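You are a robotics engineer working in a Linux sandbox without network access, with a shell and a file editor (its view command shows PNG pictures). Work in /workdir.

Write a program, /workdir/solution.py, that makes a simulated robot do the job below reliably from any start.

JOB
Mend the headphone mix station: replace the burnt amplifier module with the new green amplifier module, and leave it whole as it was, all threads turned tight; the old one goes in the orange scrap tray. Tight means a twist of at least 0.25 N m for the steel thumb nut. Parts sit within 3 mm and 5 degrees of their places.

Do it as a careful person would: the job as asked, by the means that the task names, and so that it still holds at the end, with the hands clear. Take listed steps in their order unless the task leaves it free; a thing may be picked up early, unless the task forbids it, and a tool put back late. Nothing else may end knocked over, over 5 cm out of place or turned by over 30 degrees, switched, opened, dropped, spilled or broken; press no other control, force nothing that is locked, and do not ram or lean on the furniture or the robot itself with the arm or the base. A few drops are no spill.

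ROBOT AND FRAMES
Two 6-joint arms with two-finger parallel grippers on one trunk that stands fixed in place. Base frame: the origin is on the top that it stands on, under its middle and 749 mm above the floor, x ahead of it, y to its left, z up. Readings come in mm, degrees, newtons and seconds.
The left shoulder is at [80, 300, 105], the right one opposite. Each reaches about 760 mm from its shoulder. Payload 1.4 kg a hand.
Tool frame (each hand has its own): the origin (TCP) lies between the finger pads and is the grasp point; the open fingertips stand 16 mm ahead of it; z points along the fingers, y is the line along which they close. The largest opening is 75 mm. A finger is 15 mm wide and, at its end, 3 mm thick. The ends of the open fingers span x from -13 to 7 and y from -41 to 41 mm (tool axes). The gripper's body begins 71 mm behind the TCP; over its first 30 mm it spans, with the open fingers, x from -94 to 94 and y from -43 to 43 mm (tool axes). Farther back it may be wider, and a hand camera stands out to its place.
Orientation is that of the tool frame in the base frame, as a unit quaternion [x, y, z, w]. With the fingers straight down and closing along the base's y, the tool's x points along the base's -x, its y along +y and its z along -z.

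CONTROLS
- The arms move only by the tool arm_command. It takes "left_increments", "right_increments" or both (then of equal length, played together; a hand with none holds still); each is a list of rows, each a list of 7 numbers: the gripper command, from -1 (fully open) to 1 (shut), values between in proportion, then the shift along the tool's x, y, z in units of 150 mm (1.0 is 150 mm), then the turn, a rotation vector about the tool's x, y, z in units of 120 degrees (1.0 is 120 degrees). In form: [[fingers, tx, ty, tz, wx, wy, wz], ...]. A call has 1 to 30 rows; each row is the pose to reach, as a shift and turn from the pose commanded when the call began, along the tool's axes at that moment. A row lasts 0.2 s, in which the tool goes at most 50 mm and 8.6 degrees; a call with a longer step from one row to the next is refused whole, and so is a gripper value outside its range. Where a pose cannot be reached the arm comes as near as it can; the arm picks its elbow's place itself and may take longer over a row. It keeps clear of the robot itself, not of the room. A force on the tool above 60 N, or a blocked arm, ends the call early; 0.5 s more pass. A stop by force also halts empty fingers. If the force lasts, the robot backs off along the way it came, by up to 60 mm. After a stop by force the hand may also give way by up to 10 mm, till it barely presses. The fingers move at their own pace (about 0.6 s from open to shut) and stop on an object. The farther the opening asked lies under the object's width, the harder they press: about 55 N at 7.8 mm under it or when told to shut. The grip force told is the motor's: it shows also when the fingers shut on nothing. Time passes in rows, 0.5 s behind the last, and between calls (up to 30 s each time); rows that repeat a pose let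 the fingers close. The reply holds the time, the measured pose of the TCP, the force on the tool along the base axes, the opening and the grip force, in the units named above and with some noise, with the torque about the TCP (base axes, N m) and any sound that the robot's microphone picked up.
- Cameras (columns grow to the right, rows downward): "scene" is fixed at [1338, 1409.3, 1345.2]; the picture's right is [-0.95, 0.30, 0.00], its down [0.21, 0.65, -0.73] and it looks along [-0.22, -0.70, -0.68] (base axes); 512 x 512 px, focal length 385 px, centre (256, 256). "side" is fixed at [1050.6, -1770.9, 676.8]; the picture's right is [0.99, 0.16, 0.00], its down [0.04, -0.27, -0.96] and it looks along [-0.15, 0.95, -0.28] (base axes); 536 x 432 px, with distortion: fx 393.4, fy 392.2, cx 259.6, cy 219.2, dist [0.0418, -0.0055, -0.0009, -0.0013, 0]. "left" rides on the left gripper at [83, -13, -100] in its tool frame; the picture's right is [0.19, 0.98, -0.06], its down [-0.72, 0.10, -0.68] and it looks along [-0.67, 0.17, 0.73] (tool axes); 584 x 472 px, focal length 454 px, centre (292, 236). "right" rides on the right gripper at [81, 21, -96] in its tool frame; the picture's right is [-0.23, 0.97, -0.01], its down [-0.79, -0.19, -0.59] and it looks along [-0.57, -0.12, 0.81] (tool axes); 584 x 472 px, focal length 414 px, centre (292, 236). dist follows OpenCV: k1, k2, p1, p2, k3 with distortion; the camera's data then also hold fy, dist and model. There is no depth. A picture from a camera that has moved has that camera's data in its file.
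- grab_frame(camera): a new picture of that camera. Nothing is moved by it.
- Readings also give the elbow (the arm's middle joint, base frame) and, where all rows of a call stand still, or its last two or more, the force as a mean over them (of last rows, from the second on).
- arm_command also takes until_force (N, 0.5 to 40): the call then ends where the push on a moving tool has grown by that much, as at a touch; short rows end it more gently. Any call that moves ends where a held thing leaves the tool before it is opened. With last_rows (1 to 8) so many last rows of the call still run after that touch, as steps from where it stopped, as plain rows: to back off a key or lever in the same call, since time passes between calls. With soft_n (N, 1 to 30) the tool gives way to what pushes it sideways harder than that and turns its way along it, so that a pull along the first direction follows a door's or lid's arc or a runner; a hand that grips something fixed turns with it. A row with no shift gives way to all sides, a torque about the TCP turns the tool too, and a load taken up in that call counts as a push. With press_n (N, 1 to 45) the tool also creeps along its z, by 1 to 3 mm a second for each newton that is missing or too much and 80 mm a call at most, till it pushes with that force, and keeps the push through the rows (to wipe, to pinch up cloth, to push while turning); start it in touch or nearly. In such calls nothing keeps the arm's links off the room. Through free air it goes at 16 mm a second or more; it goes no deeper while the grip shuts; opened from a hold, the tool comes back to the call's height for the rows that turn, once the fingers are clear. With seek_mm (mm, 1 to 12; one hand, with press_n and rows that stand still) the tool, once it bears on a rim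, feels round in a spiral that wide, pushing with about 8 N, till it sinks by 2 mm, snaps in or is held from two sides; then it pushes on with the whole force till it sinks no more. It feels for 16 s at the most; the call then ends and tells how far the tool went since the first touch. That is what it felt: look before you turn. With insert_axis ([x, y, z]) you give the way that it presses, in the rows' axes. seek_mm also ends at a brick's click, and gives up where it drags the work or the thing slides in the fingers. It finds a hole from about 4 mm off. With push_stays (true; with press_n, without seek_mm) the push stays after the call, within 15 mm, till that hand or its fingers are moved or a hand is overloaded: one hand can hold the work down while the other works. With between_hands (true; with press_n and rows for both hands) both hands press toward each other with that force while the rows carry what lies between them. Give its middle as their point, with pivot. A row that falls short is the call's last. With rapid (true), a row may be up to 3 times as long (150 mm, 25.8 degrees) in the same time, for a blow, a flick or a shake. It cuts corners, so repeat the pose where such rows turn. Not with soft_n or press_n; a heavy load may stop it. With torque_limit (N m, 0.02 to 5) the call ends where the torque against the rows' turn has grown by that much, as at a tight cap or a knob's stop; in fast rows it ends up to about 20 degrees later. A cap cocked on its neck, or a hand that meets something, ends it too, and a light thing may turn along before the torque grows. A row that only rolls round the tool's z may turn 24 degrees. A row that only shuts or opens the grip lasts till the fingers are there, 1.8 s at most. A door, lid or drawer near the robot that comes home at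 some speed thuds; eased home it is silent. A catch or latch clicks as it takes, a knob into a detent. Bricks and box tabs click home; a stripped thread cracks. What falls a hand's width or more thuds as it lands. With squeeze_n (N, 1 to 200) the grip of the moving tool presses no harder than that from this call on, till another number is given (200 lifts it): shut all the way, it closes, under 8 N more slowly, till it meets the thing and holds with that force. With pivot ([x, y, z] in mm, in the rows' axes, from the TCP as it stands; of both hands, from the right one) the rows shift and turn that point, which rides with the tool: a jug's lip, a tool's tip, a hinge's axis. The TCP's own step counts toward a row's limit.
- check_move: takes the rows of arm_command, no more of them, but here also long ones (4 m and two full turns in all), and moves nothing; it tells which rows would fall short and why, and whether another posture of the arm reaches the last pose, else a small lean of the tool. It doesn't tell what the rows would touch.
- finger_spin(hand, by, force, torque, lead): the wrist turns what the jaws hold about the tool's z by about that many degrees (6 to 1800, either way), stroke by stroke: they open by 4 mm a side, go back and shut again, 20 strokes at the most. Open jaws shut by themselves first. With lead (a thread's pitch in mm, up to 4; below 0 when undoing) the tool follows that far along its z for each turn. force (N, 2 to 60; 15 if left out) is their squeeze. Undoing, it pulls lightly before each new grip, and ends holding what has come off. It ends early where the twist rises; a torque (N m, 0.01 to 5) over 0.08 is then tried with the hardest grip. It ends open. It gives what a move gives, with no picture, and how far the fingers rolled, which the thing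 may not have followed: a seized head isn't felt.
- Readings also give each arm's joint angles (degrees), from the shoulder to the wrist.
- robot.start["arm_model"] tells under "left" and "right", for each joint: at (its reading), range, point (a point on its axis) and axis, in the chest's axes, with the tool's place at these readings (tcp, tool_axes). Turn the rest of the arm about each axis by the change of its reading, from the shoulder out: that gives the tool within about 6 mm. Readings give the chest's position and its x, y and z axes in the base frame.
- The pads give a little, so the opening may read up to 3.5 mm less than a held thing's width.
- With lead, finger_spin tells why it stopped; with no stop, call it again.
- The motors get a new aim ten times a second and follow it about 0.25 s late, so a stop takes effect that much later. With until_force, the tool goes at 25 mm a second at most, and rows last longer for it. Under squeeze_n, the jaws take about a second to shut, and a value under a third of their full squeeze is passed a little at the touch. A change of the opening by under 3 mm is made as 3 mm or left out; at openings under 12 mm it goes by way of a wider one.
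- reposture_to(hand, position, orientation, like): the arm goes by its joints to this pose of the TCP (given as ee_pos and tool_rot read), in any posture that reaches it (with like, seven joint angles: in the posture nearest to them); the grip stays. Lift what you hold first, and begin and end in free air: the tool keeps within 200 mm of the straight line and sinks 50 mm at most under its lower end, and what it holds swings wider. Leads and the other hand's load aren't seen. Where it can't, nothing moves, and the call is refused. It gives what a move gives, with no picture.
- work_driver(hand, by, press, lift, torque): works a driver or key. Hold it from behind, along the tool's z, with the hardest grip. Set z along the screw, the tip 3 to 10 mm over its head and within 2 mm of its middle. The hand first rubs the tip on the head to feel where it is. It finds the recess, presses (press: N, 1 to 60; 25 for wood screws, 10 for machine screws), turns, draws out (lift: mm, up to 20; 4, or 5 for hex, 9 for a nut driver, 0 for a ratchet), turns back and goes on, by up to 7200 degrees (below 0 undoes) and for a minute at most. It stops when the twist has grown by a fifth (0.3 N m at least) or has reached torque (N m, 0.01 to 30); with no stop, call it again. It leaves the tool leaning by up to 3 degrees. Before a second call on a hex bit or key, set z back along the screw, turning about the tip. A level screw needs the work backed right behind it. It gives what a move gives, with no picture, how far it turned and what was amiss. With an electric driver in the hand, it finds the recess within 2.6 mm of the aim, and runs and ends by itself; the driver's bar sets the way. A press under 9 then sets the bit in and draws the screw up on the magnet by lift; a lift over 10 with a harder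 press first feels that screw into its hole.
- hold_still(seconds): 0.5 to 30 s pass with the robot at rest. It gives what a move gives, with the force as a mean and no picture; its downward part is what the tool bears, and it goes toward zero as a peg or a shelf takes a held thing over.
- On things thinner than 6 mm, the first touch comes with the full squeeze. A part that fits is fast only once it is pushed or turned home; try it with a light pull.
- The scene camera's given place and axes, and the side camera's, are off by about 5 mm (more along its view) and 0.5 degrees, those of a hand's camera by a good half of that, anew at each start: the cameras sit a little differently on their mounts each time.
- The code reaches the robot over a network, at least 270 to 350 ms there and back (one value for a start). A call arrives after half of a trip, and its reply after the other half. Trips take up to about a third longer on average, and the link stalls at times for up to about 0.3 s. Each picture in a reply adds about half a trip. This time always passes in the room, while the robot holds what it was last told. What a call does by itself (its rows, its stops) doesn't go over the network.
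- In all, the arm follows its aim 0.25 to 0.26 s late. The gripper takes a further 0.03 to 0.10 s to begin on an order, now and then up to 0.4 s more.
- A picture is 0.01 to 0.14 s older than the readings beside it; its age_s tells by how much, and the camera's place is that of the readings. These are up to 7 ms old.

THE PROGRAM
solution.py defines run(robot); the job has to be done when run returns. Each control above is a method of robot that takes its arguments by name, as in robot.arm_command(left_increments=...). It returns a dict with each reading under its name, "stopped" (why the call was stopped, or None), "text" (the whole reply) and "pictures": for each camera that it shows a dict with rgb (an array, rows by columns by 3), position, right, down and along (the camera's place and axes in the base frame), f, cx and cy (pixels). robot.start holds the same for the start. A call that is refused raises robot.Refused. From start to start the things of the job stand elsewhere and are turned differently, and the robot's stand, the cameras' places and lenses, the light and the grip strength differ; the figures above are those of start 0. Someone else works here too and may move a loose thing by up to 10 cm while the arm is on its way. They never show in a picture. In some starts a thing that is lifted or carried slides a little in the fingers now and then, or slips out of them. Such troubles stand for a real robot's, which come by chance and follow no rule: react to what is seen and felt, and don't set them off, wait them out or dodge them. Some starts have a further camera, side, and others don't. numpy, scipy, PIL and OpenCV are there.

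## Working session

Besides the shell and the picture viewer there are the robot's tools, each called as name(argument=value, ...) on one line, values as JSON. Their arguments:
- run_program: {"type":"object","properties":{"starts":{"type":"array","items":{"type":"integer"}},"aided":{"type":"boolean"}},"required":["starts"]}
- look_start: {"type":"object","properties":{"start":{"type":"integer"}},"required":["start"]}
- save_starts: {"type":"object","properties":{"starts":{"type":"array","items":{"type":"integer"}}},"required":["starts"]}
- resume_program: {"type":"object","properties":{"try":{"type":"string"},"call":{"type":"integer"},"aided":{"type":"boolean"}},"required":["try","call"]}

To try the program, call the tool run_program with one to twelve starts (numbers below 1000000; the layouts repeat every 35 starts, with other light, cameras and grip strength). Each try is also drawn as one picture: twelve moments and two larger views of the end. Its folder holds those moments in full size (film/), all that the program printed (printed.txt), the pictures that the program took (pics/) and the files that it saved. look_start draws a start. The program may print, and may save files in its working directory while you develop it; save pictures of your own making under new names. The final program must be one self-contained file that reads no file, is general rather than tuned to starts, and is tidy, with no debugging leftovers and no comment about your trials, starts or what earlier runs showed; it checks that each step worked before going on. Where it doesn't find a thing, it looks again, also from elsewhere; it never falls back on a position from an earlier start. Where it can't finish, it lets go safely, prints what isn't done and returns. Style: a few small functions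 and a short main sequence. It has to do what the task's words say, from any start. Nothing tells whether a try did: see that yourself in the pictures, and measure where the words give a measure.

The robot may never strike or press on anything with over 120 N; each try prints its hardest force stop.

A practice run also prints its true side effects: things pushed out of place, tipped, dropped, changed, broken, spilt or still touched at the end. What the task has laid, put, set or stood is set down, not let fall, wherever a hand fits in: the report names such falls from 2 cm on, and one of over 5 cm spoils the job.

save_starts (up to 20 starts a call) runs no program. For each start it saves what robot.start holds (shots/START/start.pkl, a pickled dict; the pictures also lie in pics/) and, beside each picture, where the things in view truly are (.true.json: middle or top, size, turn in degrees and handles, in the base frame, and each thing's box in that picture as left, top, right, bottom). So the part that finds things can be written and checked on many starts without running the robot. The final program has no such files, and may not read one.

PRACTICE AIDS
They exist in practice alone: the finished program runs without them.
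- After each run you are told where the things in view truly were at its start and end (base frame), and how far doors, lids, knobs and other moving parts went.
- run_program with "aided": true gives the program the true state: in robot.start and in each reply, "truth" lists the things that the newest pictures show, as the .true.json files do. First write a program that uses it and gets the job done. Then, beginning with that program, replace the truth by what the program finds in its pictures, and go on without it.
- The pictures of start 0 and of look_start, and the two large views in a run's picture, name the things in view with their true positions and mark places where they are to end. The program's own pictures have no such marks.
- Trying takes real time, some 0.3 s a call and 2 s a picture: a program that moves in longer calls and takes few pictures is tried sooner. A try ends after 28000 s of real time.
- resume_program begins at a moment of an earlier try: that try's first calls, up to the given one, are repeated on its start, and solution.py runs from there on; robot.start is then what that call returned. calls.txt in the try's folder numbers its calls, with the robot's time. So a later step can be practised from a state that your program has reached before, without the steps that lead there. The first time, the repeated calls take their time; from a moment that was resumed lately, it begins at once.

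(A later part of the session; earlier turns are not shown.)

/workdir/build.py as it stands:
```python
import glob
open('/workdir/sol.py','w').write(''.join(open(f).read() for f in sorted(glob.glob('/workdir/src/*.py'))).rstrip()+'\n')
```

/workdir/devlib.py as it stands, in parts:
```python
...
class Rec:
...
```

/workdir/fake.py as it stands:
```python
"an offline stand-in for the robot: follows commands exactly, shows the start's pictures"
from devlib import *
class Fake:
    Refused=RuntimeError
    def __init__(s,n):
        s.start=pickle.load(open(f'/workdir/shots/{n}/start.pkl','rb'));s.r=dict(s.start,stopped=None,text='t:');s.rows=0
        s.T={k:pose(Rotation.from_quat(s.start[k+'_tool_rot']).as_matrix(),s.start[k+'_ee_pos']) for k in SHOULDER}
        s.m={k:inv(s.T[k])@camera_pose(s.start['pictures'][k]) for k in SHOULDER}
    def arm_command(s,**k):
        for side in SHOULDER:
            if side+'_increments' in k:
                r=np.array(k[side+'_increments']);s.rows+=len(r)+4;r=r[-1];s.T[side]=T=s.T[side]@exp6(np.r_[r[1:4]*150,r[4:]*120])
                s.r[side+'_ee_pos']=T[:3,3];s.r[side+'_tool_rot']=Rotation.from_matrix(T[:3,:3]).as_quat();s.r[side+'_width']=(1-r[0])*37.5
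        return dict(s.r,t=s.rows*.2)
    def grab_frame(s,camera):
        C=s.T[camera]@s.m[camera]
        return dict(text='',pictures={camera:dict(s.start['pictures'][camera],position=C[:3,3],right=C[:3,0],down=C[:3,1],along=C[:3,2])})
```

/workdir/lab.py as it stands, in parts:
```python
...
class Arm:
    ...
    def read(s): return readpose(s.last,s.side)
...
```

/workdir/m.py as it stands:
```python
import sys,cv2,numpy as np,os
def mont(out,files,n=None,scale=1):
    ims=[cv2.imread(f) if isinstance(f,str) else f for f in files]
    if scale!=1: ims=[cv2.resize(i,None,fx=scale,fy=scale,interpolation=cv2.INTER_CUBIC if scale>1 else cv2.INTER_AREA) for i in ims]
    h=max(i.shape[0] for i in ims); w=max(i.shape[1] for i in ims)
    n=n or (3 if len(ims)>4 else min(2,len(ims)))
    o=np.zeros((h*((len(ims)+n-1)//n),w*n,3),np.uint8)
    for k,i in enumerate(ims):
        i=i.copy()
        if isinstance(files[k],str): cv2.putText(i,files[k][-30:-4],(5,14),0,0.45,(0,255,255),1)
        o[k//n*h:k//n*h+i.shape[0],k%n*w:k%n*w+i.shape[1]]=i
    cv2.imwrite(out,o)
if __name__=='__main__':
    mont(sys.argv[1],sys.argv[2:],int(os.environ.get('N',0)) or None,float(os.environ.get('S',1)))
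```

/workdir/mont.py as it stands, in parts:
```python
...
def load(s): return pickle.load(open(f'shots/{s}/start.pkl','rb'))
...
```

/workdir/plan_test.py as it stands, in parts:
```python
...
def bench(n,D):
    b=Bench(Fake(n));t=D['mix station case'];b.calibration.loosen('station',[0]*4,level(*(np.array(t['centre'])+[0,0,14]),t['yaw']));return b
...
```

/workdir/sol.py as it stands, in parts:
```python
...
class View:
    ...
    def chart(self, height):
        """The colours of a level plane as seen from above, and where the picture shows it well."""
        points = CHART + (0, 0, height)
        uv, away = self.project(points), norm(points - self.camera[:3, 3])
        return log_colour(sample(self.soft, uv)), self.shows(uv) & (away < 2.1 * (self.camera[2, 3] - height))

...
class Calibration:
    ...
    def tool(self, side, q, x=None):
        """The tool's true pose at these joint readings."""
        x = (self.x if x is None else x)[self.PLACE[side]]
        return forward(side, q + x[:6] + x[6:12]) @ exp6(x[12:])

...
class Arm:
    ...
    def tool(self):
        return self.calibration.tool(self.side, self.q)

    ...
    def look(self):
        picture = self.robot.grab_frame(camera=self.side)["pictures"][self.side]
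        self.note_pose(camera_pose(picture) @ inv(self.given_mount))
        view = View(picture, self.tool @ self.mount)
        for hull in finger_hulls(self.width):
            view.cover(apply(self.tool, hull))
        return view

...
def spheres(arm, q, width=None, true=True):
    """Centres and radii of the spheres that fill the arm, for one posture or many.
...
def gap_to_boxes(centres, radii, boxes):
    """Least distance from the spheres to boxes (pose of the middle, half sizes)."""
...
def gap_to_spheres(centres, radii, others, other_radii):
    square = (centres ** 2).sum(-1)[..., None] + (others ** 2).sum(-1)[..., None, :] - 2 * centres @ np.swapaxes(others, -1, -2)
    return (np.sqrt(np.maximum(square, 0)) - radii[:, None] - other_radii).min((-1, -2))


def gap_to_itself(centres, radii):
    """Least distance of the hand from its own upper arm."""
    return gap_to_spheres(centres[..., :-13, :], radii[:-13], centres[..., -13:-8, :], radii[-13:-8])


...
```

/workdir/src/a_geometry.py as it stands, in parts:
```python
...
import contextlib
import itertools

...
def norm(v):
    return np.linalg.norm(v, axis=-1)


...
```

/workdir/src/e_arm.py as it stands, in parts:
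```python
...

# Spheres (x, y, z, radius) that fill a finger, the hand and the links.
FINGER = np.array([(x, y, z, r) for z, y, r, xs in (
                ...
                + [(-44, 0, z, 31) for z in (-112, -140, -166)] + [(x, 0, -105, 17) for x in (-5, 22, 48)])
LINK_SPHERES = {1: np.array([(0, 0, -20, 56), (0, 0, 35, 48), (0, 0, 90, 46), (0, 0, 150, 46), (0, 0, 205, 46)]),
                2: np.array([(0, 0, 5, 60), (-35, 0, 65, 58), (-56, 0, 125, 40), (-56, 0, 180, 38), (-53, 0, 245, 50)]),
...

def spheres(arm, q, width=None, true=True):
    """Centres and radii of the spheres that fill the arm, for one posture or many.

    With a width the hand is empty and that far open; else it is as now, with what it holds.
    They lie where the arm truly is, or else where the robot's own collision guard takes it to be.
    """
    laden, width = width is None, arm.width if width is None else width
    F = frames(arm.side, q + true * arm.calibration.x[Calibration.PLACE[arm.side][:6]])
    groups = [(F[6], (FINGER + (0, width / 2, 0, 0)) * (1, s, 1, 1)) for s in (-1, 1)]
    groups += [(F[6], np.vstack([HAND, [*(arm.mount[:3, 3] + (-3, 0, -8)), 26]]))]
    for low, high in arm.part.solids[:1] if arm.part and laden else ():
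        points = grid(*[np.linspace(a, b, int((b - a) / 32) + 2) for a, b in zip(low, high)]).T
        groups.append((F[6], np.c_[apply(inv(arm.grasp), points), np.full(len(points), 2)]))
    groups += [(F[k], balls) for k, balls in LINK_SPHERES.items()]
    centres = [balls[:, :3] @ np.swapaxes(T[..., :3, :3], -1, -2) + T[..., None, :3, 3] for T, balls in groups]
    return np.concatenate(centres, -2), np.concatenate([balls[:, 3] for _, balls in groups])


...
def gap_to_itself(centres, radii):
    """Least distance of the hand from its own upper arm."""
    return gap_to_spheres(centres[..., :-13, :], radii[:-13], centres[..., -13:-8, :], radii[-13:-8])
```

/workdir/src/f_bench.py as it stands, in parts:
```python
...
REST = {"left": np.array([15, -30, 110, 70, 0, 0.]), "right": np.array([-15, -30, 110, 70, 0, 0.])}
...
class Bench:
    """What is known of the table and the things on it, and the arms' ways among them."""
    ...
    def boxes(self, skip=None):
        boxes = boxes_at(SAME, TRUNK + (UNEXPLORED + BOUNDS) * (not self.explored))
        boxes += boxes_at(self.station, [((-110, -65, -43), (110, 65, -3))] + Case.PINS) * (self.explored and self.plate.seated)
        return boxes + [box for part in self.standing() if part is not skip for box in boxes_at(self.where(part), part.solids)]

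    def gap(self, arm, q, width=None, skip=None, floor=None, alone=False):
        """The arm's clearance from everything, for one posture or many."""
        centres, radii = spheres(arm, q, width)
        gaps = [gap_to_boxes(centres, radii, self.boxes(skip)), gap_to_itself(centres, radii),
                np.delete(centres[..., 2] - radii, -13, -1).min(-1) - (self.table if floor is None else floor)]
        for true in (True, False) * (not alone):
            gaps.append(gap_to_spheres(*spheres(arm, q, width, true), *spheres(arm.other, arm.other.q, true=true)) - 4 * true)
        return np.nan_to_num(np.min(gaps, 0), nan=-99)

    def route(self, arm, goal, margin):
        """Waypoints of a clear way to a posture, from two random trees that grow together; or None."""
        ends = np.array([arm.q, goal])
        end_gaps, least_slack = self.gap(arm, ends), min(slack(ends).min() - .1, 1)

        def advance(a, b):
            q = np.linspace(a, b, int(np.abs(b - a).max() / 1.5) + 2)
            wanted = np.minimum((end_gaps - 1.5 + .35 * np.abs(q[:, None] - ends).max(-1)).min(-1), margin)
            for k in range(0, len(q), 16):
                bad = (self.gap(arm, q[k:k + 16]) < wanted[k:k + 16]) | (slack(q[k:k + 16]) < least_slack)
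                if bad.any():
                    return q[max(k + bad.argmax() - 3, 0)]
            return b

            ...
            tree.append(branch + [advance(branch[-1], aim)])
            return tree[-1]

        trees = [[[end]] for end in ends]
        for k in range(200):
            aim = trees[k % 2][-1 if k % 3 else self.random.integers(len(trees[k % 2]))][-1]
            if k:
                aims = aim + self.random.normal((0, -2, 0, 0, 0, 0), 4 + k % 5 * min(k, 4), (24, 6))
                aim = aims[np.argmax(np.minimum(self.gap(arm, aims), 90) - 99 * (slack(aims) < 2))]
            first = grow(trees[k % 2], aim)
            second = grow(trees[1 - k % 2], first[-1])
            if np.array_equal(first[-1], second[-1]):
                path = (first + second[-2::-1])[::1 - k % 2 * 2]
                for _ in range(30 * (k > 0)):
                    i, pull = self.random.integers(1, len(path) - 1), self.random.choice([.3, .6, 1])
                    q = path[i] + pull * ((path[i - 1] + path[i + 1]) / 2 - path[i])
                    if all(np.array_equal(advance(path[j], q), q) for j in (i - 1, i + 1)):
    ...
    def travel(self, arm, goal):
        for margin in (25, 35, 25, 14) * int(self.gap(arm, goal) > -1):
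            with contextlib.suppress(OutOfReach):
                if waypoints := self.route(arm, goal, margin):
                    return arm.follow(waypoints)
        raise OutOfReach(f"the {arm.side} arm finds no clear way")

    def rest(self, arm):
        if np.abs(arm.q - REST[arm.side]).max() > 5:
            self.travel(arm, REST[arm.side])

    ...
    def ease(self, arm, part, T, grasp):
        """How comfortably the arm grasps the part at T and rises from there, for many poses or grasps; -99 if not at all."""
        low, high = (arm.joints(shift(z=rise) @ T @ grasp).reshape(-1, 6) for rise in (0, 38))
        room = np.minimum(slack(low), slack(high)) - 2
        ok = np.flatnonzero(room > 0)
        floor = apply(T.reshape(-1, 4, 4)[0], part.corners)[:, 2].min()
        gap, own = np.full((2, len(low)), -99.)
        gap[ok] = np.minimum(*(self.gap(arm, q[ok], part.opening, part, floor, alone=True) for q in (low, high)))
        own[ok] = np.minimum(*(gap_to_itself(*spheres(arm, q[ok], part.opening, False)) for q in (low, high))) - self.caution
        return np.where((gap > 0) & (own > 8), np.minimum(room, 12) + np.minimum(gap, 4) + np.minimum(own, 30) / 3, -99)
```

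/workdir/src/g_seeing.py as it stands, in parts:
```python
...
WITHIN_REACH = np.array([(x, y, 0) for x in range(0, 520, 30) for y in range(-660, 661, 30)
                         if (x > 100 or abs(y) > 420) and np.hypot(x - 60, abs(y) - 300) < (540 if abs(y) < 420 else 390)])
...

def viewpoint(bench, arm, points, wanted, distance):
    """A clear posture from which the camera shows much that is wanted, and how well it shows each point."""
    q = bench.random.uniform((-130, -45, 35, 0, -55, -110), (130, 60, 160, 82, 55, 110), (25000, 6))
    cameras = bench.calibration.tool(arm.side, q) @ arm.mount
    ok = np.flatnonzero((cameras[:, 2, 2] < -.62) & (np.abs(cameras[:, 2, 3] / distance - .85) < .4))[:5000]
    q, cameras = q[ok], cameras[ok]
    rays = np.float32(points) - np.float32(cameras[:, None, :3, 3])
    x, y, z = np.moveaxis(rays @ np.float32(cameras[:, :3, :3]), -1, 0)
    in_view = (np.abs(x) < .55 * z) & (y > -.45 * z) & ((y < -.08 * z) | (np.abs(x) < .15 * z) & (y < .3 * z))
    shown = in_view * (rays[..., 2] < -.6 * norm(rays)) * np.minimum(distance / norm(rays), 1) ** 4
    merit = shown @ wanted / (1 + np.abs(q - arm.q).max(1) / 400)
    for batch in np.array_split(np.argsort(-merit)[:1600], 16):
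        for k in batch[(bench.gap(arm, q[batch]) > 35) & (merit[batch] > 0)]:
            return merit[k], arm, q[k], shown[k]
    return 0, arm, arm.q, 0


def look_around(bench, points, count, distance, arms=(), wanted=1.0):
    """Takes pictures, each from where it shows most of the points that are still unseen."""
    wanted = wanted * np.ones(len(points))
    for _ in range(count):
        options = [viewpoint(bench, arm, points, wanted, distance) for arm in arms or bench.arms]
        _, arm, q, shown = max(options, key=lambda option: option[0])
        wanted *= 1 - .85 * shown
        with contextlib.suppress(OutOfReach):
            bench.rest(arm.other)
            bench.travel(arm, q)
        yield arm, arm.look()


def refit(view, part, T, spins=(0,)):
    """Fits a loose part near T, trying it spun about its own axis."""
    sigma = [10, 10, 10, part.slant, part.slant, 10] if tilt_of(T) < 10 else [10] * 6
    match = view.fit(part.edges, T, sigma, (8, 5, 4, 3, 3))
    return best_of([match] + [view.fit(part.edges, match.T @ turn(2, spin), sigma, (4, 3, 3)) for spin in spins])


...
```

View /workdir/start0/pics/000_scene.png

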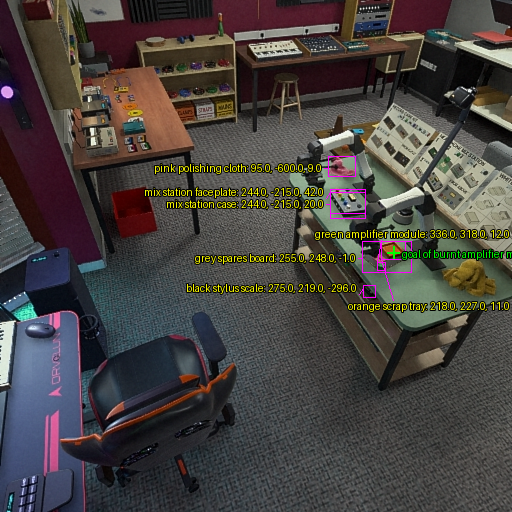

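```bash
cd /workdir && N=4 S=0.6 python m.py v/m1.png $(for n in 0 1 2 7; do ls shots/$n/pics/*left.png shots/$n/pics/*right.png; done) && cat tab2.py | head -30; python -c "
import json;print(json.dumps(json.load(open([f for f in __import__('glob').glob('shots/0/pics/*scene.true.json')][0])))[:2500])"
```

```text
import json,glob,os,pickle
def layouts():
  out={}
  for s in sorted(int(x) for x in os.listdir('shots')):
    D={}
    for f in glob.glob(f'shots/{s}/pics/*.true.json'):
        for t in json.load(open(f))['things']:
            if 'centre' in t: D[t['name']]=t
    if D: out[s]=D
  return out
if __name__=='__main__':
  for s,D in layouts().items():
    def g(n):
        t=D.get(n)
        if not t: return '-'
        return '%d,%d,%d'%tuple(t['centre'])+' y%d'%(t.get('yaw') or 0)+(' t%d'%t['tilt'] if t.get('tilt') else '')
    print(s,'| S',g('mix station case'),'| M',g('green amplifier module'),'| T',g('orange scrap tray'),'| B',g('grey spares board'))
{"time_s": 0.0, "things": [{"name": "mix station case", "centre": [244.0, -215.0, 20.0], "size": [220.0, 130.0, 58.0], "yaw": 85.0, "tilt": 0, "foot_top_z": [-9.0, 49.0], "box": [330, 192, 365, 218]}, {"name": "mix station faceplate", "centre": [244.0, -215.0, 42.0], "size": [220.0, 130.0, 23.0], "yaw": 85.0, "tilt": 0, "foot_top_z": [31.0, 54.0], "box": [330, 189, 365, 213]}, {"name": "green amplifier module", "centre": [336.0, 318.0, 12.0], "size": [30.0, 30.0, 24.0], "yaw": 138.0, "tilt": 0, "foot_top_z": [0.0, 24.0], "box": [377, 262, 385, 270]}, {"name": "steel thumb nut", "centre": [203.0, -298.0, 41.0], "size": [24.0, 24.0, 15.0], "yaw": 85.0, "tilt": 0, "foot_top_z": [34.0, 49.0]}, {"name": "steel thumb nut", "centre": [218.0, -127.0, 41.0], "size": [24.0, 24.0, 15.0], "yaw": 85.0, "tilt": 0, "foot_top_z":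 [34.0, 49.0]}, {"name": "red level knob", "centre": [269.0, -302.0, 46.0], "size": [23.0, 23.0, 22.0], "yaw": 85.0, "tilt": 0, "foot_top_z": [35.0, 57.0]}, {"name": "yellow level knob", "centre": [273.0, -260.0, 46.0], "size": [23.0, 23.0, 22.0], "yaw": 85.0, "tilt": 0, "foot_top_z": [35.0, 57.0]}, {"name": "green level knob", "centre": [276.0, -218.0, 46.0], "size": [23.0, 23.0, 22.0], "yaw": 85.0, "tilt": 0, "foot_top_z": [35.0, 57.0]}, {"name": "blue level knob", "centre": [280.0, -176.0, 46.0], "size": [23.0, 23.0, 22.0], "yaw": 85.0, "tilt": 0, "foot_top_z": [35.0, 57.0]}, {"name": "white level knob", "centre": [283.0, -134.0, 46.0], "size": [23.0, 23.0, 22.0], "yaw": 85.0, "tilt": 0, "foot_top_z": [35.0, 57.0]}, {"name": "orange scrap tray", "top": [218.0, 227.0, 4.0], "size": [80.0, 80.0], "yaw": -89.0}, {"name": "grey spares board", "centre": [255.0, 248.0, -1.0], "size": [130.0, 220.0, 16.0], "yaw": 105.0, "tilt": 0, "foot_top_z": [-9.0, 7.0], "box": [362, 241, 411, 272]}, {"name": "orange scrap tray", "centre": [218.0, 227.0, 11.0], "size": [90.0, 90.0, 22.0], "yaw": -89.0, "tilt": 0, "foot_top_z": [0.0, 22.0], "box": [381, 241, 405, 259]}, {"name": "blue album cassette", "centre": [237.0, -356.0, -272.0], "size": [109.0, 17.0, 70.0], "yaw": -172.0, "tilt": 0, "foot_top_z": [-307.0, -237.0]}, {"name": "black stylus scale", "centre": [275.0, 219.0, -296.0], "size": [66.0, 36.0, 22.0], "yaw": 98.0, "tilt": 0, "foot_top_z": [-307.0, -285.0], "box": [363, 285, 375, 297]}, {"name": "pink polishing cloth", "centre": [95.0, -600.0, 9.0], "corners": [[192.0, -581.0, -9.0], [72.0, -485.0, 6.0], [3.0, -545.0, -9.0], [110.0, -711.0, -8.0]], "top_z
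```

View /workdir/v/m1.png

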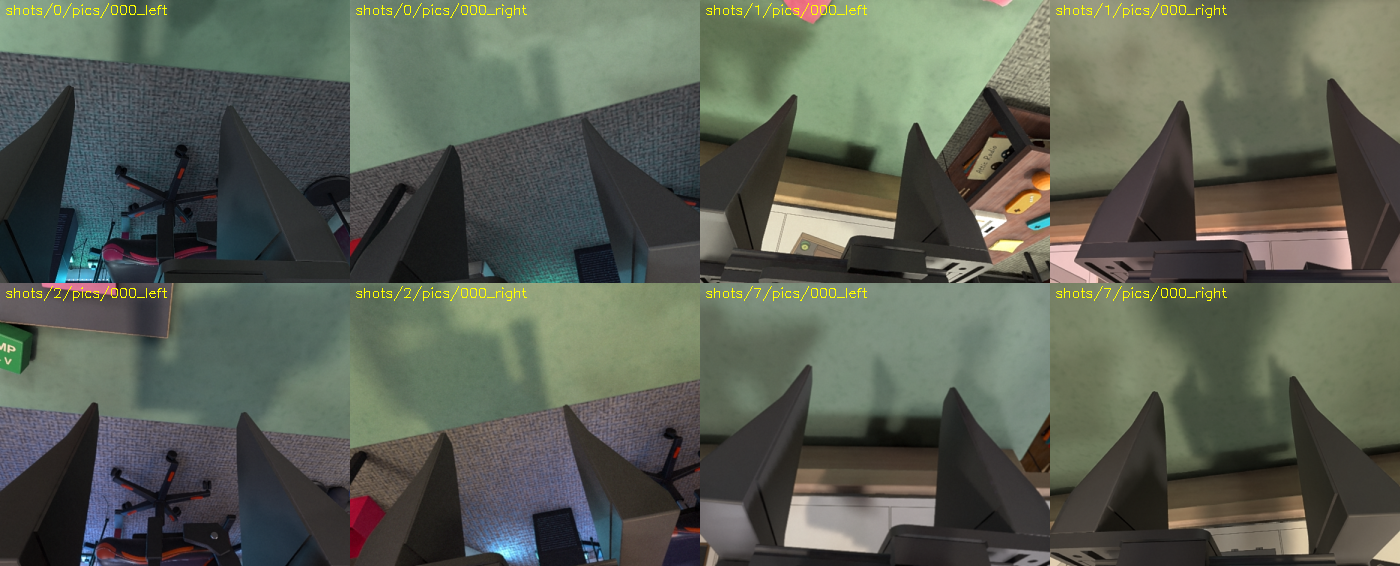

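```bash
cd /workdir && python - <<'E'
import re
s=open('src/g_seeing.py').read()
a=s.index('def viewpoint');b=s.index('def refit')
s=s[:a]+'''def viewpoint(bench, arm, points, wanted, distance):
    """A clear posture from which the camera shows much that is wanted, and how well it shows each point."""
    q = bench.random.uniform((-130, -45, 35, 0, -55, -110), (130, 60, 160, 82, 55, 110), (30000, 6))
    tools = bench.calibration.tool(arm.side, q)
    cameras = tools @ arm.mount
    ok = (cameras[:, 2, 2] < -.62) & (cameras[:, 2, 3] < 1.25 * distance) & (tools[:, 2, 3] > bench.table + 55)
    ok = np.flatnonzero(ok & (gap_to_boxes(tools[:, None, :3, 3], 55, bench.boxes()) > 0))[:5000]
    q, cameras = q[ok], cameras[ok]
    rays = np.float32(points) - np.float32(cameras[:, None, :3, 3])
    x, y, z = np.moveaxis(rays @ np.float32(cameras[:, :3, :3]), -1, 0)
    in_view = (np.abs(x) < .55 * z) & (y > -.45 * z) & ((y < -.08 * z) | (np.abs(x) < .15 * z) & (y < .3 * z))
    shown = in_view * (rays[..., 2] < -.6 * norm(rays)) * np.minimum(distance / norm(rays), 1) ** 4
    merit = shown @ wanted / (1 + np.abs(q - arm.q).max(1) / 400)
    for batch in np.array_split(np.argsort(-merit), 50):
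        for k in batch[bench.gap(arm, q[batch], other=REST[arm.other.side]) > 35]:
            return merit[k], arm, q[k], shown[k]
    return 0, arm, arm.q, 0


def look_around(bench, points, count, distance, arms=(), wanted=1.0):
    """Takes pictures, each from where it shows most of the points that are still unseen."""
    wanted = wanted * np.ones(len(points))
    for _ in range(count):
        options = [viewpoint(bench, arm, points, wanted, distance) for arm in arms or bench.arms]
        _, arm, q, shown = max(options, key=lambda option: option[0])
        wanted *= 1 - .85 * shown
        with contextlib.suppress(OutOfReach):
            bench.rest(arm.other)
            bench.travel(arm, q)
        yield arm, arm.look()


'''+s[b:]
open('src/g_seeing.py','w').write(s)
s=open('src/f_bench.py').read()
a=s.index('    def gap(');b=s.index('    def route')
s=s[:a]+'''    def gap(self, arm, q, width=None, skip=None, floor=None, other=None):
        """The arm's clearance from the things, and from the other arm in this posture; for one posture or many."""
        centres, radii = spheres(arm, q, width)
        gaps = [gap_to_boxes(centres, radii, self.boxes(skip)), gap_to_itself(centres, radii),
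                np.delete(centres[..., 2] - radii, -13, -1).min(-1) - (self.table if floor is None else floor)]
        for true in (True, False) * (other is not None):
            gaps.append(gap_to_spheres(*spheres(arm, q, width, true), *spheres(arm.other, other, true=true)) - 4 * true)
        return np.nan_to_num(np.min(gaps, 0), nan=-99)

'''+s[b:]
s=s.replace('''        ends = np.array([arm.q, goal])
        end_gaps, least_slack = self.gap(arm, ends), min''','''        ends, gap = np.array([arm.q, goal]), functools.partial(self.gap, arm, other=arm.other.q)
        end_gaps, least_slack = gap(ends), min''').replace("(self.gap(arm, q[k:k + 16])","(gap(q[k:k + 16])").replace("self.gap(arm, aims)","gap(aims)").replace("self.gap(arm, goal) >","self.gap(arm, goal, other=arm.other.q) >").replace(", floor, alone=True)",", floor)")
open('src/f_bench.py','w').write(s)
s=open('src/a_geometry.py').read().replace("import itertools","import functools\nimport itertools");open('src/a_geometry.py','w').write(s)
E
python build.py; cat > t4.py <<'E'
from fake import *
from m import mont
ims=[]
for n in(0,1,15):
    b=Bench(Rec(Fake(n)));t=time.time();cov=0
    for a,v in look_around(b,WITHIN_REACH,12,480):
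        print(a.side,a.q.round(),round(a.robot.t),round(time.time()-t,1),v.chart(0)[1].sum()*9//1e3,v.camera[:3,3].round());cov=cov+v.chart(0)[1]
    im=cv2.cvtColor(np.uint8(np.minimum(cov*50,255)),cv2.COLOR_GRAY2BGR)
    for x,y,_ in WITHIN_REACH:im[(y+780)//3,(x+150)//3]=(0,0,255)
    ims.append(im)
mont('v/m1.png',ims,3)
E
python t4.py
```

```text
left [-1. 25. 76. 79.  1. -1.] 0 0.5 75.0 [314. 282. 216.]
left [-1. 25. 76. 79.  1. -1.] 0 1.0 75.0 [314. 282. 216.]
left [-1. 25. 76. 79.  1. -1.] 0 1.5 75.0 [314. 282. 216.]
left [-1. 25. 76. 79.  1. -1.] 0 2.0 75.0 [314. 282. 216.]
left [-1. 25. 76. 79.  1. -1.] 0 2.5 75.0 [314. 282. 216.]
left [-1. 25. 76. 79.  1. -1.] 0 3.0 75.0 [314. 282. 216.]
left [-1. 25. 76. 79.  1. -1.] 0 3.5 75.0 [314. 282. 216.]
left [-1. 25. 76. 79.  1. -1.] 0 4.0 75.0 [314. 282. 216.]
left [-1. 25. 76. 79.  1. -1.] 0 4.5 75.0 [314. 282. 216.]
left [-1. 25. 76. 79.  1. -1.] 0 5.0 75.0 [314. 282. 216.]
left [-1. 25. 76. 79.  1. -1.] 0 5.5 75.0 [314. 282. 216.]
left [-1. 25. 76. 79.  1. -1.] 0 6.0 75.0 [314. 282. 216.]
left [-1. 25. 76. 80.  1. -1.] 0 0.5 100.0 [310. 282. 216.]
left [-1. 25. 76. 80.  1. -1.] 0 0.9 100.0 [310. 282. 216.]
left [-1. 25. 76. 80.  1. -1.] 0 1.4 100.0 [310. 282. 216.]
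left [-1. 25. 76. 80.  1. -1.] 0 1.9 100.0 [310. 282. 216.]
left [-1. 25. 76. 80.  1. -1.] 0 2.4 100.0 [310. 282. 216.]
left [-1. 25. 76. 80.  1. -1.] 0 2.8 100.0 [310. 282. 216.]
left [-1. 25. 76. 80.  1. -1.] 0 3.3 100.0 [310. 282. 216.]
left [-1. 25. 76. 80.  1. -1.] 0 3.8 100.0 [310. 282. 216.]
left [-1. 25. 76. 80.  1. -1.] 0 4.3 100.0 [310. 282. 216.]
left [-1. 25. 76. 80.  1. -1.] 0 4.7 100.0 [310. 282. 216.]
left [-1. 25. 76. 80.  1. -1.] 0 5.2 100.0 [310. 282. 216.]
left [-1. 25. 76. 80.  1. -1.] 0 5.6 100.0 [310. 282. 216.]
left [ -3. -50. 150.  26.   5.  -3.] 0 0.5 0.0 [163. 264. 104.]
left [ -3. -50. 150.  26.   5.  -3.] 0 0.9 0.0 [163. 264. 104.]
left [ -3. -50. 150.  26.   5.  -3.] 0 1.4 0.0 [163. 264. 104.]
left [ -3. -50. 150.  26.   5.  -3.] 0 1.9 0.0 [163. 264. 104.]
left [ -3. -50. 150.  26.   5.  -3.] 0 2.4 0.0 [163. 264. 104.]
left [ -3. -50. 150.  26.   5.  -3.] 0 2.9 0.0 [163. 264. 104.]
left [ -3. -50. 150.  26.   5.  -3.] 0 3.4 0.0 [163. 264. 104.]
left [ -3. -50. 150.  26.   5.  -3.] 0 3.9 0.0 [163. 264. 104.]
left [ -3. -50. 150.  26.   5.  -3.] 0 4.4 0.0 [163. 264. 104.]
left [ -3. -50. 150.  26.   5.  -3.] 0 4.9 0.0 [163. 264. 104.]
left [ -3. -50. 150.  26.   5.  -3.] 0 5.4 0.0 [163. 264. 104.]
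left [ -3. -50. 150.  26.   5.  -3.] 0 5.8 0.0 [163. 264. 104.]
```

View /workdir/v/m1.png

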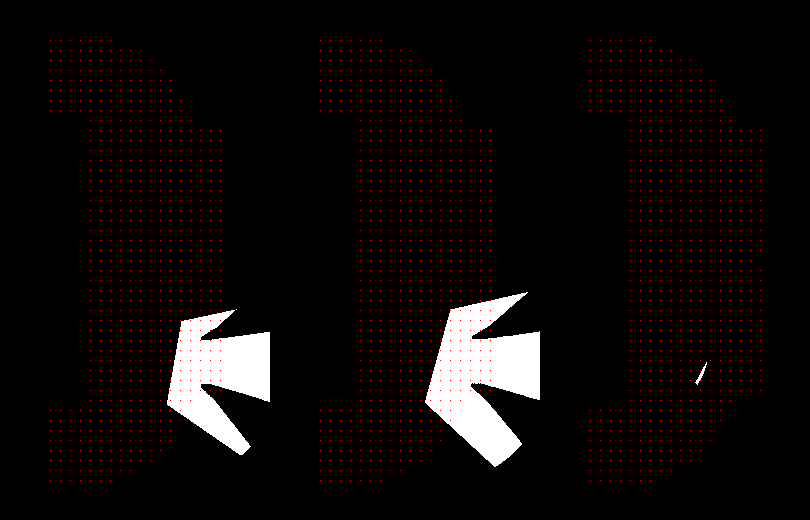

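```bash
cd /workdir && python - <<'E'
from fake import *
b=Bench(Rec(Fake(0)));a=b.arms[0]
c,r=spheres(a,a.q)
print([round(float(gap_to_boxes(c[k:k+1],r[k:k+1],b.boxes()))) for k in range(-15,-1)])
s=open('src/f_bench.py').read()
s=s.replace('''        gaps = [gap_to_boxes(centres, radii, self.boxes(skip)), gap_to_itself(centres, radii),
                np.delete(centres[..., 2] - radii, -13, -1).min(-1) - (self.table if floor is None else floor)]
''','''        gaps = [gap_to_itself(centres, radii)]
        centres, radii = centres[..., :-2, :], radii[:-2]
        gaps += [gap_to_boxes(centres, radii, self.boxes(skip)), (centres[..., 2] - radii).min(-1) - (self.table if floor is None else floor)]
''')
open('src/f_bench.py','w').write(s)
s=open('src/e_arm.py').read()
a=s.index('LINK_SPHERES = ');b=s.index('def spheres')
s=s[:a]+'''LINK_SPHERES = {3: np.array([(-67, 0, 84, 35), (-67, 0, 54, 35), (0, 0, 26, 45)]),
                2: np.array([(-53, 0, 245, 50), (-56, 0, 180, 38), (-56, 0, 125, 40), (-35, 0, 65, 58), (0, 0, 5, 60)]),
                1: np.array([(0, 0, 205, 46), (0, 0, 150, 46), (0, 0, 90, 46), (0, 0, 35, 48), (0, 0, -20, 56)])}


'''+s[b:]
s=s.replace("radii[:-13], centres[..., -13:-8, :], radii[-13:-8])","radii[:-13], centres[..., -5:, :], radii[-5:])").replace("the hand and the links.","the hand and the links down to the shoulder.")
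open('src/e_arm.py','w').write(s)
E
python build.py; python t4.py | head -24
```

```text
[128, 123, -6, 19, 66, 120, 170, 208, 190, 145, 93, 18, -35, -35]
right [ 57.  -4.  86.  76. -16.  54.] 7 0.2 265.0 [ 74. -38. 336.]
left [-73.  19.  59.  62.  13. -98.] 17 0.5 250.0 [  59. -151.  394.]
left [ -1. -40. 117.  80.   0. -87.] 22 0.7 158.0 [191. 168. 292.]
left [-56.  -5.  97.  53.  18. -84.] 26 0.9 196.0 [106. -27. 342.]
right [-54. -42. 111.  75.  -2.  95.] 37 1.1 176.0 [ 255. -357.  350.]
left [  87.  -43.  126.   74.   14. -105.] 52 1.3 95.0 [202. 451. 303.]
right [ 43.  27.  43.  79. -18.  99.] 65 1.5 195.0 [291.  96. 415.]
right [-19. -30. 103.  76. -24.  86.] 69 1.8 204.0 [ 257. -215.  396.]
right [-68. -38. 113.  80.  -5. 107.] 74 2.0 158.0 [ 240. -430.  337.]
left [118.  -6. 112.  76.  50. -95.] 90 2.2 126.0 [ 51. 597. 337.]
right [ 28.  -9. 113.  76. -39.  22.] 102 2.4 162.0 [ 126. -158.  278.]
left [ -56.   26.   61.   36.   49. -105.] 112 2.6 269.0 [ 188. -124.  440.]
right [ 60.   9.  63.  78. -13.  96.] 8 0.2 205.0 [124.  75. 416.]
left [-73.  19.  59.  62.  13. -98.] 18 0.4 303.0 [  55. -153.  395.]
left [ -1. -40. 117.  80.   0. -87.] 23 0.6 208.0 [191. 164. 292.]
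right [-45. -35. 108.  83.  -5.  93.] 33 0.8 159.0 [ 263. -321.  341.]
left [ 58. -25. 107.  82.   1. -55.] 44 1.1 160.0 [222. 340. 287.]
right [-14. -40. 125.  65. -53.  62.] 54 1.3 158.0 [ 151. -195.  349.]
right [ 67.  18.  67.  63. -30.  69.] 58 1.5 217.0 [ 68.  79. 363.]
right [ -3. -35.  98.  81. -14.  96.] 63 1.7 199.0 [ 213. -175.  415.]
right [ 51.  21.  61.  79. -10.  64.] 67 1.9 150.0 [180.  55. 318.]
right [ 40.  -4. 101.  78. -41.  23.] 70 2.1 160.0 [ 118. -132.  308.]
right [-85. -39. 119.  77. -15. 109.] 79 2.3 105.0 [ 201. -465.  334.]
left [102. -42. 126.  81.  54. -90.] 96 2.6 213.0 [169. 421. 381.]
```

View /workdir/v/m1.png

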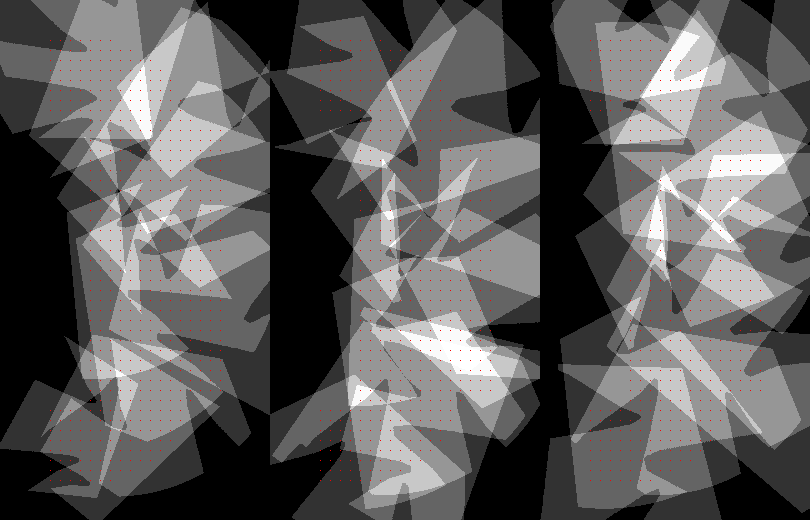

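run_program(starts=[1,2,3,4,5,7,9,15])

```text
start 1: the simulator could not run this start; take another

start 2: the program did not end by itself; ended at 90 s after 29 calls; force stops 0; side effects: none; picture: runs/036_start2/film.png
truly, at the start (base frame, mm): mix station case middle [261.0, -26.0, 28.0], turned 89.0 degrees; mix station faceplate middle [261.0, -26.0, 50.0], turned 89.0 degrees; green amplifier module middle [408.0, 167.0, 11.0], turned 72.0 degrees; steel thumb nut middle [226.0, -112.0, 49.0], turned 89.0 degrees; red level knob middle [292.0, -110.0, 54.0], turned 89.0 degrees; orange scrap tray top [218.0, 222.0, 12.0], turned 174.0 degrees; grey spares board middle [281.0, 229.0, 7.0], turned 90.0 degrees; orange scrap tray middle [218.0, 222.0, 19.0], turned 174.0 degrees; blue album cassette middle [248.0, -293.0, -264.0], turned -180.0 degrees; blue album cassette middle [249.0, -337.0, -264.0], turned -179.0 degrees; blue album cassette middle [249.0, -381.0, -264.0], turned 179.0 degrees; black stylus scale middle [324.0, 215.0, -288.0], turned 94.0 degrees; yellow kids t-shirt middle [51.0, 535.0, 31.0], its own corners (two of the hem, then the upper outer ends) [[130.0, 537.0, 0.0], [58.0, 530.0, 0.0], [5.0, 635.0, 0.0], [103.0, 456.0, 0.0]], the middle of its top edge [-32.0, 560.0, 4.0], 20% lying open; pink polishing cloth middle [84.0, -589.0, 17.0], its own corners [[90.0, -701.0, 0.0], [76.0, -606.0, 0.0], [-3.0, -527.0, 0.0], [182.0, -577.0, 0.0]], 32% lying open
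truly, at the end (base frame, mm): mix station case middle [261.0, -26.0, 28.0], turned 89.0 degrees; mix station faceplate middle [261.0, -26.0, 50.0], turned 89.0 degrees; green amplifier module middle [408.0, 167.0, 11.0], turned 72.0 degrees; steel thumb nut middle [226.0, -112.0, 49.0], turned 89.0 degrees; steel thumb nut middle [228.0, 60.0, 49.0], turned 89.0 degrees; red level knob middle [292.0, -110.0, 54.0], turned 89.0 degrees; yellow level knob middle [293.0, -68.0, 54.0], turned 89.0 degrees; green level knob middle [293.0, -26.0, 54.0], turned 89.0 degrees; orange scrap tray top [218.0, 222.0, 12.0], turned 174.0 degrees; yellow kids t-shirt middle [51.0, 535.0, 31.0], its own corners (two of the hem, then the upper outer ends) [[130.0, 537.0, 0.0], [58.0, 530.0, 0.0], [5.0, 635.0, 0.0], [103.0, 456.0, 0.0]], the middle of its top edge [-32.0, 560.0, 4.0], 20% lying open; box leaflet middle [-214.0, 438.0, 233.0], turned 88.0 degrees; pink polishing cloth middle [84.0, -589.0, 17.0], its own corners [[90.0, -701.0, 0.0], [76.0, -606.0, 0.0], [-3.0, -527.0, 0.0], [182.0, -577.0, 0.0]], 32% lying open; orange scrap tray middle [218.0, 222.0, 19.0], turned 174.0 degrees; grey spares board middle [281.0, 229.0, 7.0], turned 90.0 degrees

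start 3: the simulator could not run this start; take another

start 4: the program ran to its end; ended at 209 s after 57 calls; force stops 0; side effects: none; picture: runs/036_start4/film.png
truly, at the start (base frame, mm): mix station case middle [327.0, -43.0, 23.0], turned 89.0 degrees; mix station faceplate middle [327.0, -43.0, 45.0], turned 89.0 degrees; green amplifier module middle [362.0, 171.0, 6.0], turned 97.0 degrees; steel thumb nut middle [292.0, -129.0, 44.0], turned 89.0 degrees; steel thumb nut middle [294.0, 43.0, 44.0], turned 89.0 degrees; red level knob middle [358.0, -127.0, 49.0], turned 89.0 degrees; yellow level knob middle [359.0, -85.0, 49.0], turned 89.0 degrees; green level knob middle [359.0, -43.0, 49.0], turned 89.0 degrees; blue level knob middle [360.0, -1.0, 49.0], turned 89.0 degrees; white level knob middle [360.0, 41.0, 49.0], turned 89.0 degrees; orange scrap tray top [237.0, 220.0, 7.0], turned 180.0 degrees; grey spares board middle [268.0, 232.0, 2.0], turned 106.0 degrees; orange scrap tray middle [237.0, 220.0, 14.0], turned 180.0 degrees; white fan box right front ear middle [319.0, 310.0, -172.0], turned to -0.0 degrees (shut 90.0, open 0.0); purple badge tin middle [336.0, 419.0, -155.0], turned 100.0 degrees; white fan box inner wall middle [355.0, 196.0, -172.0], turned to 0.0 degrees (shut 90.0, open 0.0)
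truly, at the end (base frame, mm): mix station case middle [327.0, -43.0, 23.0], turned 89.0 degrees; mix station faceplate middle [327.0, -43.0, 45.0], turned 89.0 degrees; green amplifier module middle [362.0, 171.0, 6.0], turned 97.0 degrees; steel thumb nut middle [294.0, 43.0, 44.0], turned 89.0 degrees; red level knob middle [358.0, -127.0, 49.0], turned 89.0 degrees; yellow level knob middle [359.0, -85.0, 49.0], turned 89.0 degrees; green level knob middle [359.0, -43.0, 49.0], turned 89.0 degrees; blue level knob middle [360.0, -1.0, 49.0], turned 89.0 degrees; white level knob middle [360.0, 41.0, 49.0], turned 89.0 degrees; orange scrap tray top [237.0, 220.0, 7.0], turned 180.0 degrees; grey spares board middle [268.0, 232.0, 2.0], turned 106.0 degrees; orange scrap tray middle [237.0, 220.0, 14.0], turned 180.0 degrees; white fan box right front ear middle [319.0, 310.0, -172.0], turned to -0.0 degrees (shut 90.0, open 0.0); white fan box wall top middle [330.0, 199.0, -172.0], turned to 0.0 degrees (shut 90.0, open 0.0); white fan box inner wall middle [355.0, 196.0, -172.0], turned to 0.0 degrees (shut 90.0, open 0.0); white fan box front wall middle [304.0, 202.0, -172.0], turned to -0.0 degrees (shut 90.0, open 0.0)
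truly, parts that move: white fan box right front ear turns from 90 (shut) to 0 (open) degrees: -0 at the start, -0 to -0 on the way, -0 at the end; white fan box inner wall turns from 90 (shut) to 0 (open) degrees: 0 at the start, 0 to 0 on the way, 0 at the end; white fan box left front ear turns from 90 (shut) to 0 (open) degrees: -0 at the start, -0 to -0 on the way, -0 at the end; white fan box right side turns from 90 (shut) to 0 (open) degrees: -0 at the start, -0 to -0 on the way, -0 at the end; white fan box wall top turns from 90 (shut) to 0 (open) degrees: 0 at the start, 0 to 0 on the way, 0 at the end; white fan box front wall turns from 90 (shut) to 0 (open) degrees: -0 at the start, -0 to -0 on the way, -0 at the end
(330.9 -48.3 40.5 y88.0 t0.0) (241.5 219.9 -3.9 y178.3 t1.0) (367.0 166.7 24.2 y104.9 t179.0)

start 5: the program crashed; ended at 274 s after 69 calls; force stops 0; side effects: none; picture: runs/036_start5/film.png
truly, at the start (base frame, mm): mix station case middle [339.0, -200.0, 26.0], turned 58.0 degrees; mix station faceplate middle [339.0, -200.0, 49.0], turned 58.0 degrees; green amplifier module middle [424.0, 338.0, 9.0], turned -111.0 degrees; steel thumb nut middle [264.0, -255.0, 48.0], turned 58.0 degrees; steel thumb nut middle [356.0, -110.0, 48.0], turned 58.0 degrees; red level knob middle [321.0, -288.0, 53.0], turned 58.0 degrees; yellow level knob middle [343.0, -253.0, 53.0], turned 58.0 degrees; green level knob middle [366.0, -217.0, 53.0], turned 58.0 degrees; blue level knob middle [388.0, -182.0, 53.0], turned 58.0 degrees; white level knob middle [411.0, -146.0, 53.0], turned 58.0 degrees; orange scrap tray top [295.0, 280.0, 10.0], turned -109.0 degrees; orange scrap tray middle [295.0, 280.0, 17.0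], turned -109.0 degrees; grey spares board middle [313.0, 250.0, 5.0], turned 87.0 degrees; pink polishing cloth middle [216.0, -587.0, 15.0], its own corners [[234.0, -697.0, -2.0], [210.0, -605.0, -2.0], [122.0, -536.0, -2.0], [312.0, -565.0, -2.0]], 32% lying open; blue album cassette middle [362.0, -281.0, -266.0], turned -175.0 degrees; blue album cassette middle [365.0, -324.0, -266.0], turned -177.0 degrees
truly, at the end (base frame, mm): mix station case middle [339.0, -200.0, 26.0], turned 58.0 degrees; mix station faceplate middle [339.0, -200.0, 49.0], turned 58.0 degrees; green amplifier module middle [424.0, 338.0, 9.0], turned -111.0 degrees; steel thumb nut middle [264.0, -255.0, 48.0], turned 58.0 degrees; steel thumb nut middle [356.0, -110.0, 48.0], turned 58.0 degrees; red level knob middle [321.0, -288.0, 53.0], turned 58.0 degrees; yellow level knob middle [343.0, -253.0, 53.0], turned 58.0 degrees; green level knob middle [366.0, -217.0, 53.0], turned 58.0 degrees; blue level knob middle [388.0, -182.0, 53.0], turned 58.0 degrees; white level knob middle [411.0, -146.0, 53.0], turned 58.0 degrees; orange scrap tray top [295.0, 280.0, 10.0], turned -109.0 degrees; orange scrap tray middle [295.0, 280.0, 17.0], turned -109.0 degrees; grey spares board middle [313.0, 250.0, 5.0], turned 87.0 degrees; pink polishing cloth middle [216.0, -587.0, 15.0], its own corners [[234.0, -697.0, -2.0], [210.0, -605.0, -2.0], [122.0, -536.0, -2.0], [312.0, -565.0, -2.0]], 32% lying open; yellow kids t-shirt middle [57.0, 526.0, 29.0], its own corners (two of the hem, then the upper outer ends) [[136.0, 537.0, -1.0], [65.0, 522.0, -2.0], [0.0, 620.0, -2.0], [118.0, 454.0, -2.0]], the middle of its top edge [-28.0, 542.0, 2.0], 20% lying open
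Traceback (most recent call last):
  File "solution.py", line 6, in run
    try:sol.survey(b)
        ~~~~~~~~~~^^^
  File "/workdir/tracer.py", line 19, in g
    try:out=f(*a,**k)
            ~^^^^^^^^
  File "/workdir/sol.py", line 1138, in survey
    raise Trouble("the station is nowhere to be seen")
sol.Trouble: the station is nowhere to be seen

start 7: the simulator could not run this start; take another

start 9: the program ran to its end; ended at 222 s after 59 calls; force stops 0; side effects: none; picture: runs/036_start9/film.png
truly, at the start (base frame, mm): mix station case middle [279.0, -213.0, 22.0], turned -74.0 degrees; mix station faceplate middle [279.0, -213.0, 44.0], turned -74.0 degrees; green amplifier module middle [37.0, -467.0, 13.0], turned 89.0 degrees; steel thumb nut middle [336.0, -286.0, 43.0], turned -74.0 degrees; red level knob middle [225.0, -141.0, 48.0], turned -74.0 degrees; yellow level knob middle [237.0, -181.0, 48.0], turned -74.0 degrees; green level knob middle [248.0, -222.0, 48.0], turned -74.0 degrees; blue level knob middle [260.0, -262.0, 48.0], turned -74.0 degrees; white level knob middle [272.0, -302.0, 48.0], turned -74.0 degrees; orange scrap tray top [172.0, -488.0, 6.0], turned -87.0 degrees; care kit leaflet middle [581.0, 270.0, 227.0], turned -85.0 degrees; pink polishing cloth middle [239.0, 356.0, 11.0], its own corners [[219.0, 466.0, -6.0], [244.0, 374.0, -7.0], [333.0, 306.0, -7.0], [143.0, 333.0, -7.0]], 32% lying open; mix station leaflet middle [621.0, -178.0, 227.0], turned -85.0 degrees; orange scrap tray middle [172.0, -488.0, 13.0], turned -87.0 degrees; grey spares board middle [130.0, -492.0, 1.0], turned -86.0 degrees; box leaflet middle [660.0, -627.0, 227.0], turned -85.0 degrees
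truly, at the end (base frame, mm): mix station case middle [279.0, -213.0, 22.0], turned -74.0 degrees; mix station faceplate middle [279.0, -213.0, 44.0], turned -74.0 degrees; green amplifier module middle [37.0, -467.0, 13.0], turned 89.0 degrees; steel thumb nut middle [288.0, -121.0, 43.0], turned -74.0 degrees; steel thumb nut middle [336.0, -286.0, 43.0], turned -74.0 degrees; red level knob middle [225.0, -141.0, 48.0], turned -74.0 degrees; yellow level knob middle [237.0, -181.0, 48.0], turned -74.0 degrees; green level knob middle [248.0, -222.0, 48.0], turned -74.0 degrees; blue level knob middle [260.0, -262.0, 48.0], turned -74.0 degrees; white level knob middle [272.0, -302.0, 48.0], turned -74.0 degrees; orange scrap tray top [172.0, -488.0, 6.0], turned -87.0 degrees; grey spares board middle [130.0, -492.0, 1.0], turned -86.0 degrees; orange scrap tray middle [172.0, -488.0, 13.0], turned -87.0 degrees; pink polishing cloth middle [239.0, 356.0, 11.0], its own corners [[219.0, 466.0, -6.0], [244.0, 374.0, -7.0], [333.0, 306.0, -7.0], [143.0, 333.0, -7.0]], 32% lying open; care kit leaflet middle [581.0, 270.0, 227.0], turned -85.0 degrees; brown goods board middle [222.0, -721.0, -170.0], turned -85.0 degrees
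(285.7 -217.6 39.8 y-75.2 t0.0) (168.4 -491.5 5.8 y-178.6 t0.9) (37.0 -470.3 9.3 y88.3 t21.4)

start 15: the program ran to its end; ended at 203 s after 53 calls; force stops 0; side effects: none; picture: runs/036_start15/film.png
truly, at the start (base frame, mm): mix station case middle [218.0, -105.0, 23.0], turned 54.0 degrees; mix station faceplate middle [218.0, -105.0, 45.0], turned 54.0 degrees; green amplifier module middle [462.0, 218.0, 15.0], turned 140.0 degrees; steel thumb nut middle [140.0, -155.0, 44.0], turned 54.0 degrees; steel thumb nut middle [241.0, -16.0, 44.0], turned 54.0 degrees; red level knob middle [195.0, -192.0, 49.0], turned 54.0 degrees; yellow level knob middle [219.0, -158.0, 49.0], turned 54.0 degrees; green level knob middle [244.0, -124.0, 49.0], turned 54.0 degrees; blue level knob middle [269.0, -90.0, 49.0], turned 54.0 degrees; white level knob middle [293.0, -56.0, 49.0], turned 54.0 degrees; orange scrap tray top [324.0, 285.0, 7.0], turned 178.0 degrees; orange scrap tray middle [324.0, 285.0, 14.0], turned 178.0 degrees; grey spares board middle [366.0, 278.0, 2.0], turned 85.0 degrees; white fan box inner wall middle [406.0, 268.0, -172.0], turned to 0.0 degrees (shut 90.0, open 0.0); pink polishing cloth middle [121.0, -551.0, 12.0], its own corners [[124.0, -663.0, -5.0], [113.0, -569.0, -5.0], [35.0, -487.0, -5.0], [219.0, -543.0, -5.0]], 32% lying open; brown goods board middle [317.0, 485.0, -169.0], turned 87.0 degrees
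truly, at the end (base frame, mm): mix station case middle [218.0, -105.0, 23.0], turned 54.0 degrees; mix station faceplate middle [218.0, -105.0, 45.0], turned 54.0 degrees; green amplifier module middle [462.0, 218.0, 15.0], turned 140.0 degrees; steel thumb nut middle [140.0, -155.0, 44.0], turned 54.0 degrees; red level knob middle [195.0, -192.0, 49.0], turned 54.0 degrees; yellow level knob middle [219.0, -158.0, 49.0], turned 54.0 degrees; green level knob middle [244.0, -124.0, 49.0], turned 54.0 degrees; blue level knob middle [269.0, -90.0, 49.0], turned 54.0 degrees; white level knob middle [293.0, -56.0, 49.0], turned 54.0 degrees; orange scrap tray top [324.0, 285.0, 7.0], turned 178.0 degrees; grey spares board middle [366.0, 278.0, 2.0], turned 85.0 degrees; orange scrap tray middle [324.0, 285.0, 14.0], turned 178.0 degrees; white fan box inner wall middle [406.0, 268.0, -172.0], turned to 0.0 degrees (shut 90.0, open 0.0); pink polishing cloth middle [121.0, -551.0, 12.0], its own corners [[124.0, -663.0, -5.0], [113.0, -569.0, -5.0], [35.0, -487.0, -5.0], [219.0, -543.0, -5.0]], 32% lying open; brown goods board middle [317.0, 485.0, -169.0], turned 87.0 degrees; black stylus scale middle [385.0, 244.0, -293.0], turned 92.0 degrees
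truly, parts that move: white fan box inner wall turns from 90 (shut) to 0 (open) degrees: 0 at the start, 0 to 0 on the way, 0 at the end
(207.1 -108.6 39.0 y52.5 t0.0) (321.5 281.2 1.7 y-3.3 t1.2) (459.7 209.7 27.0 y-12.7 t175.3)
```

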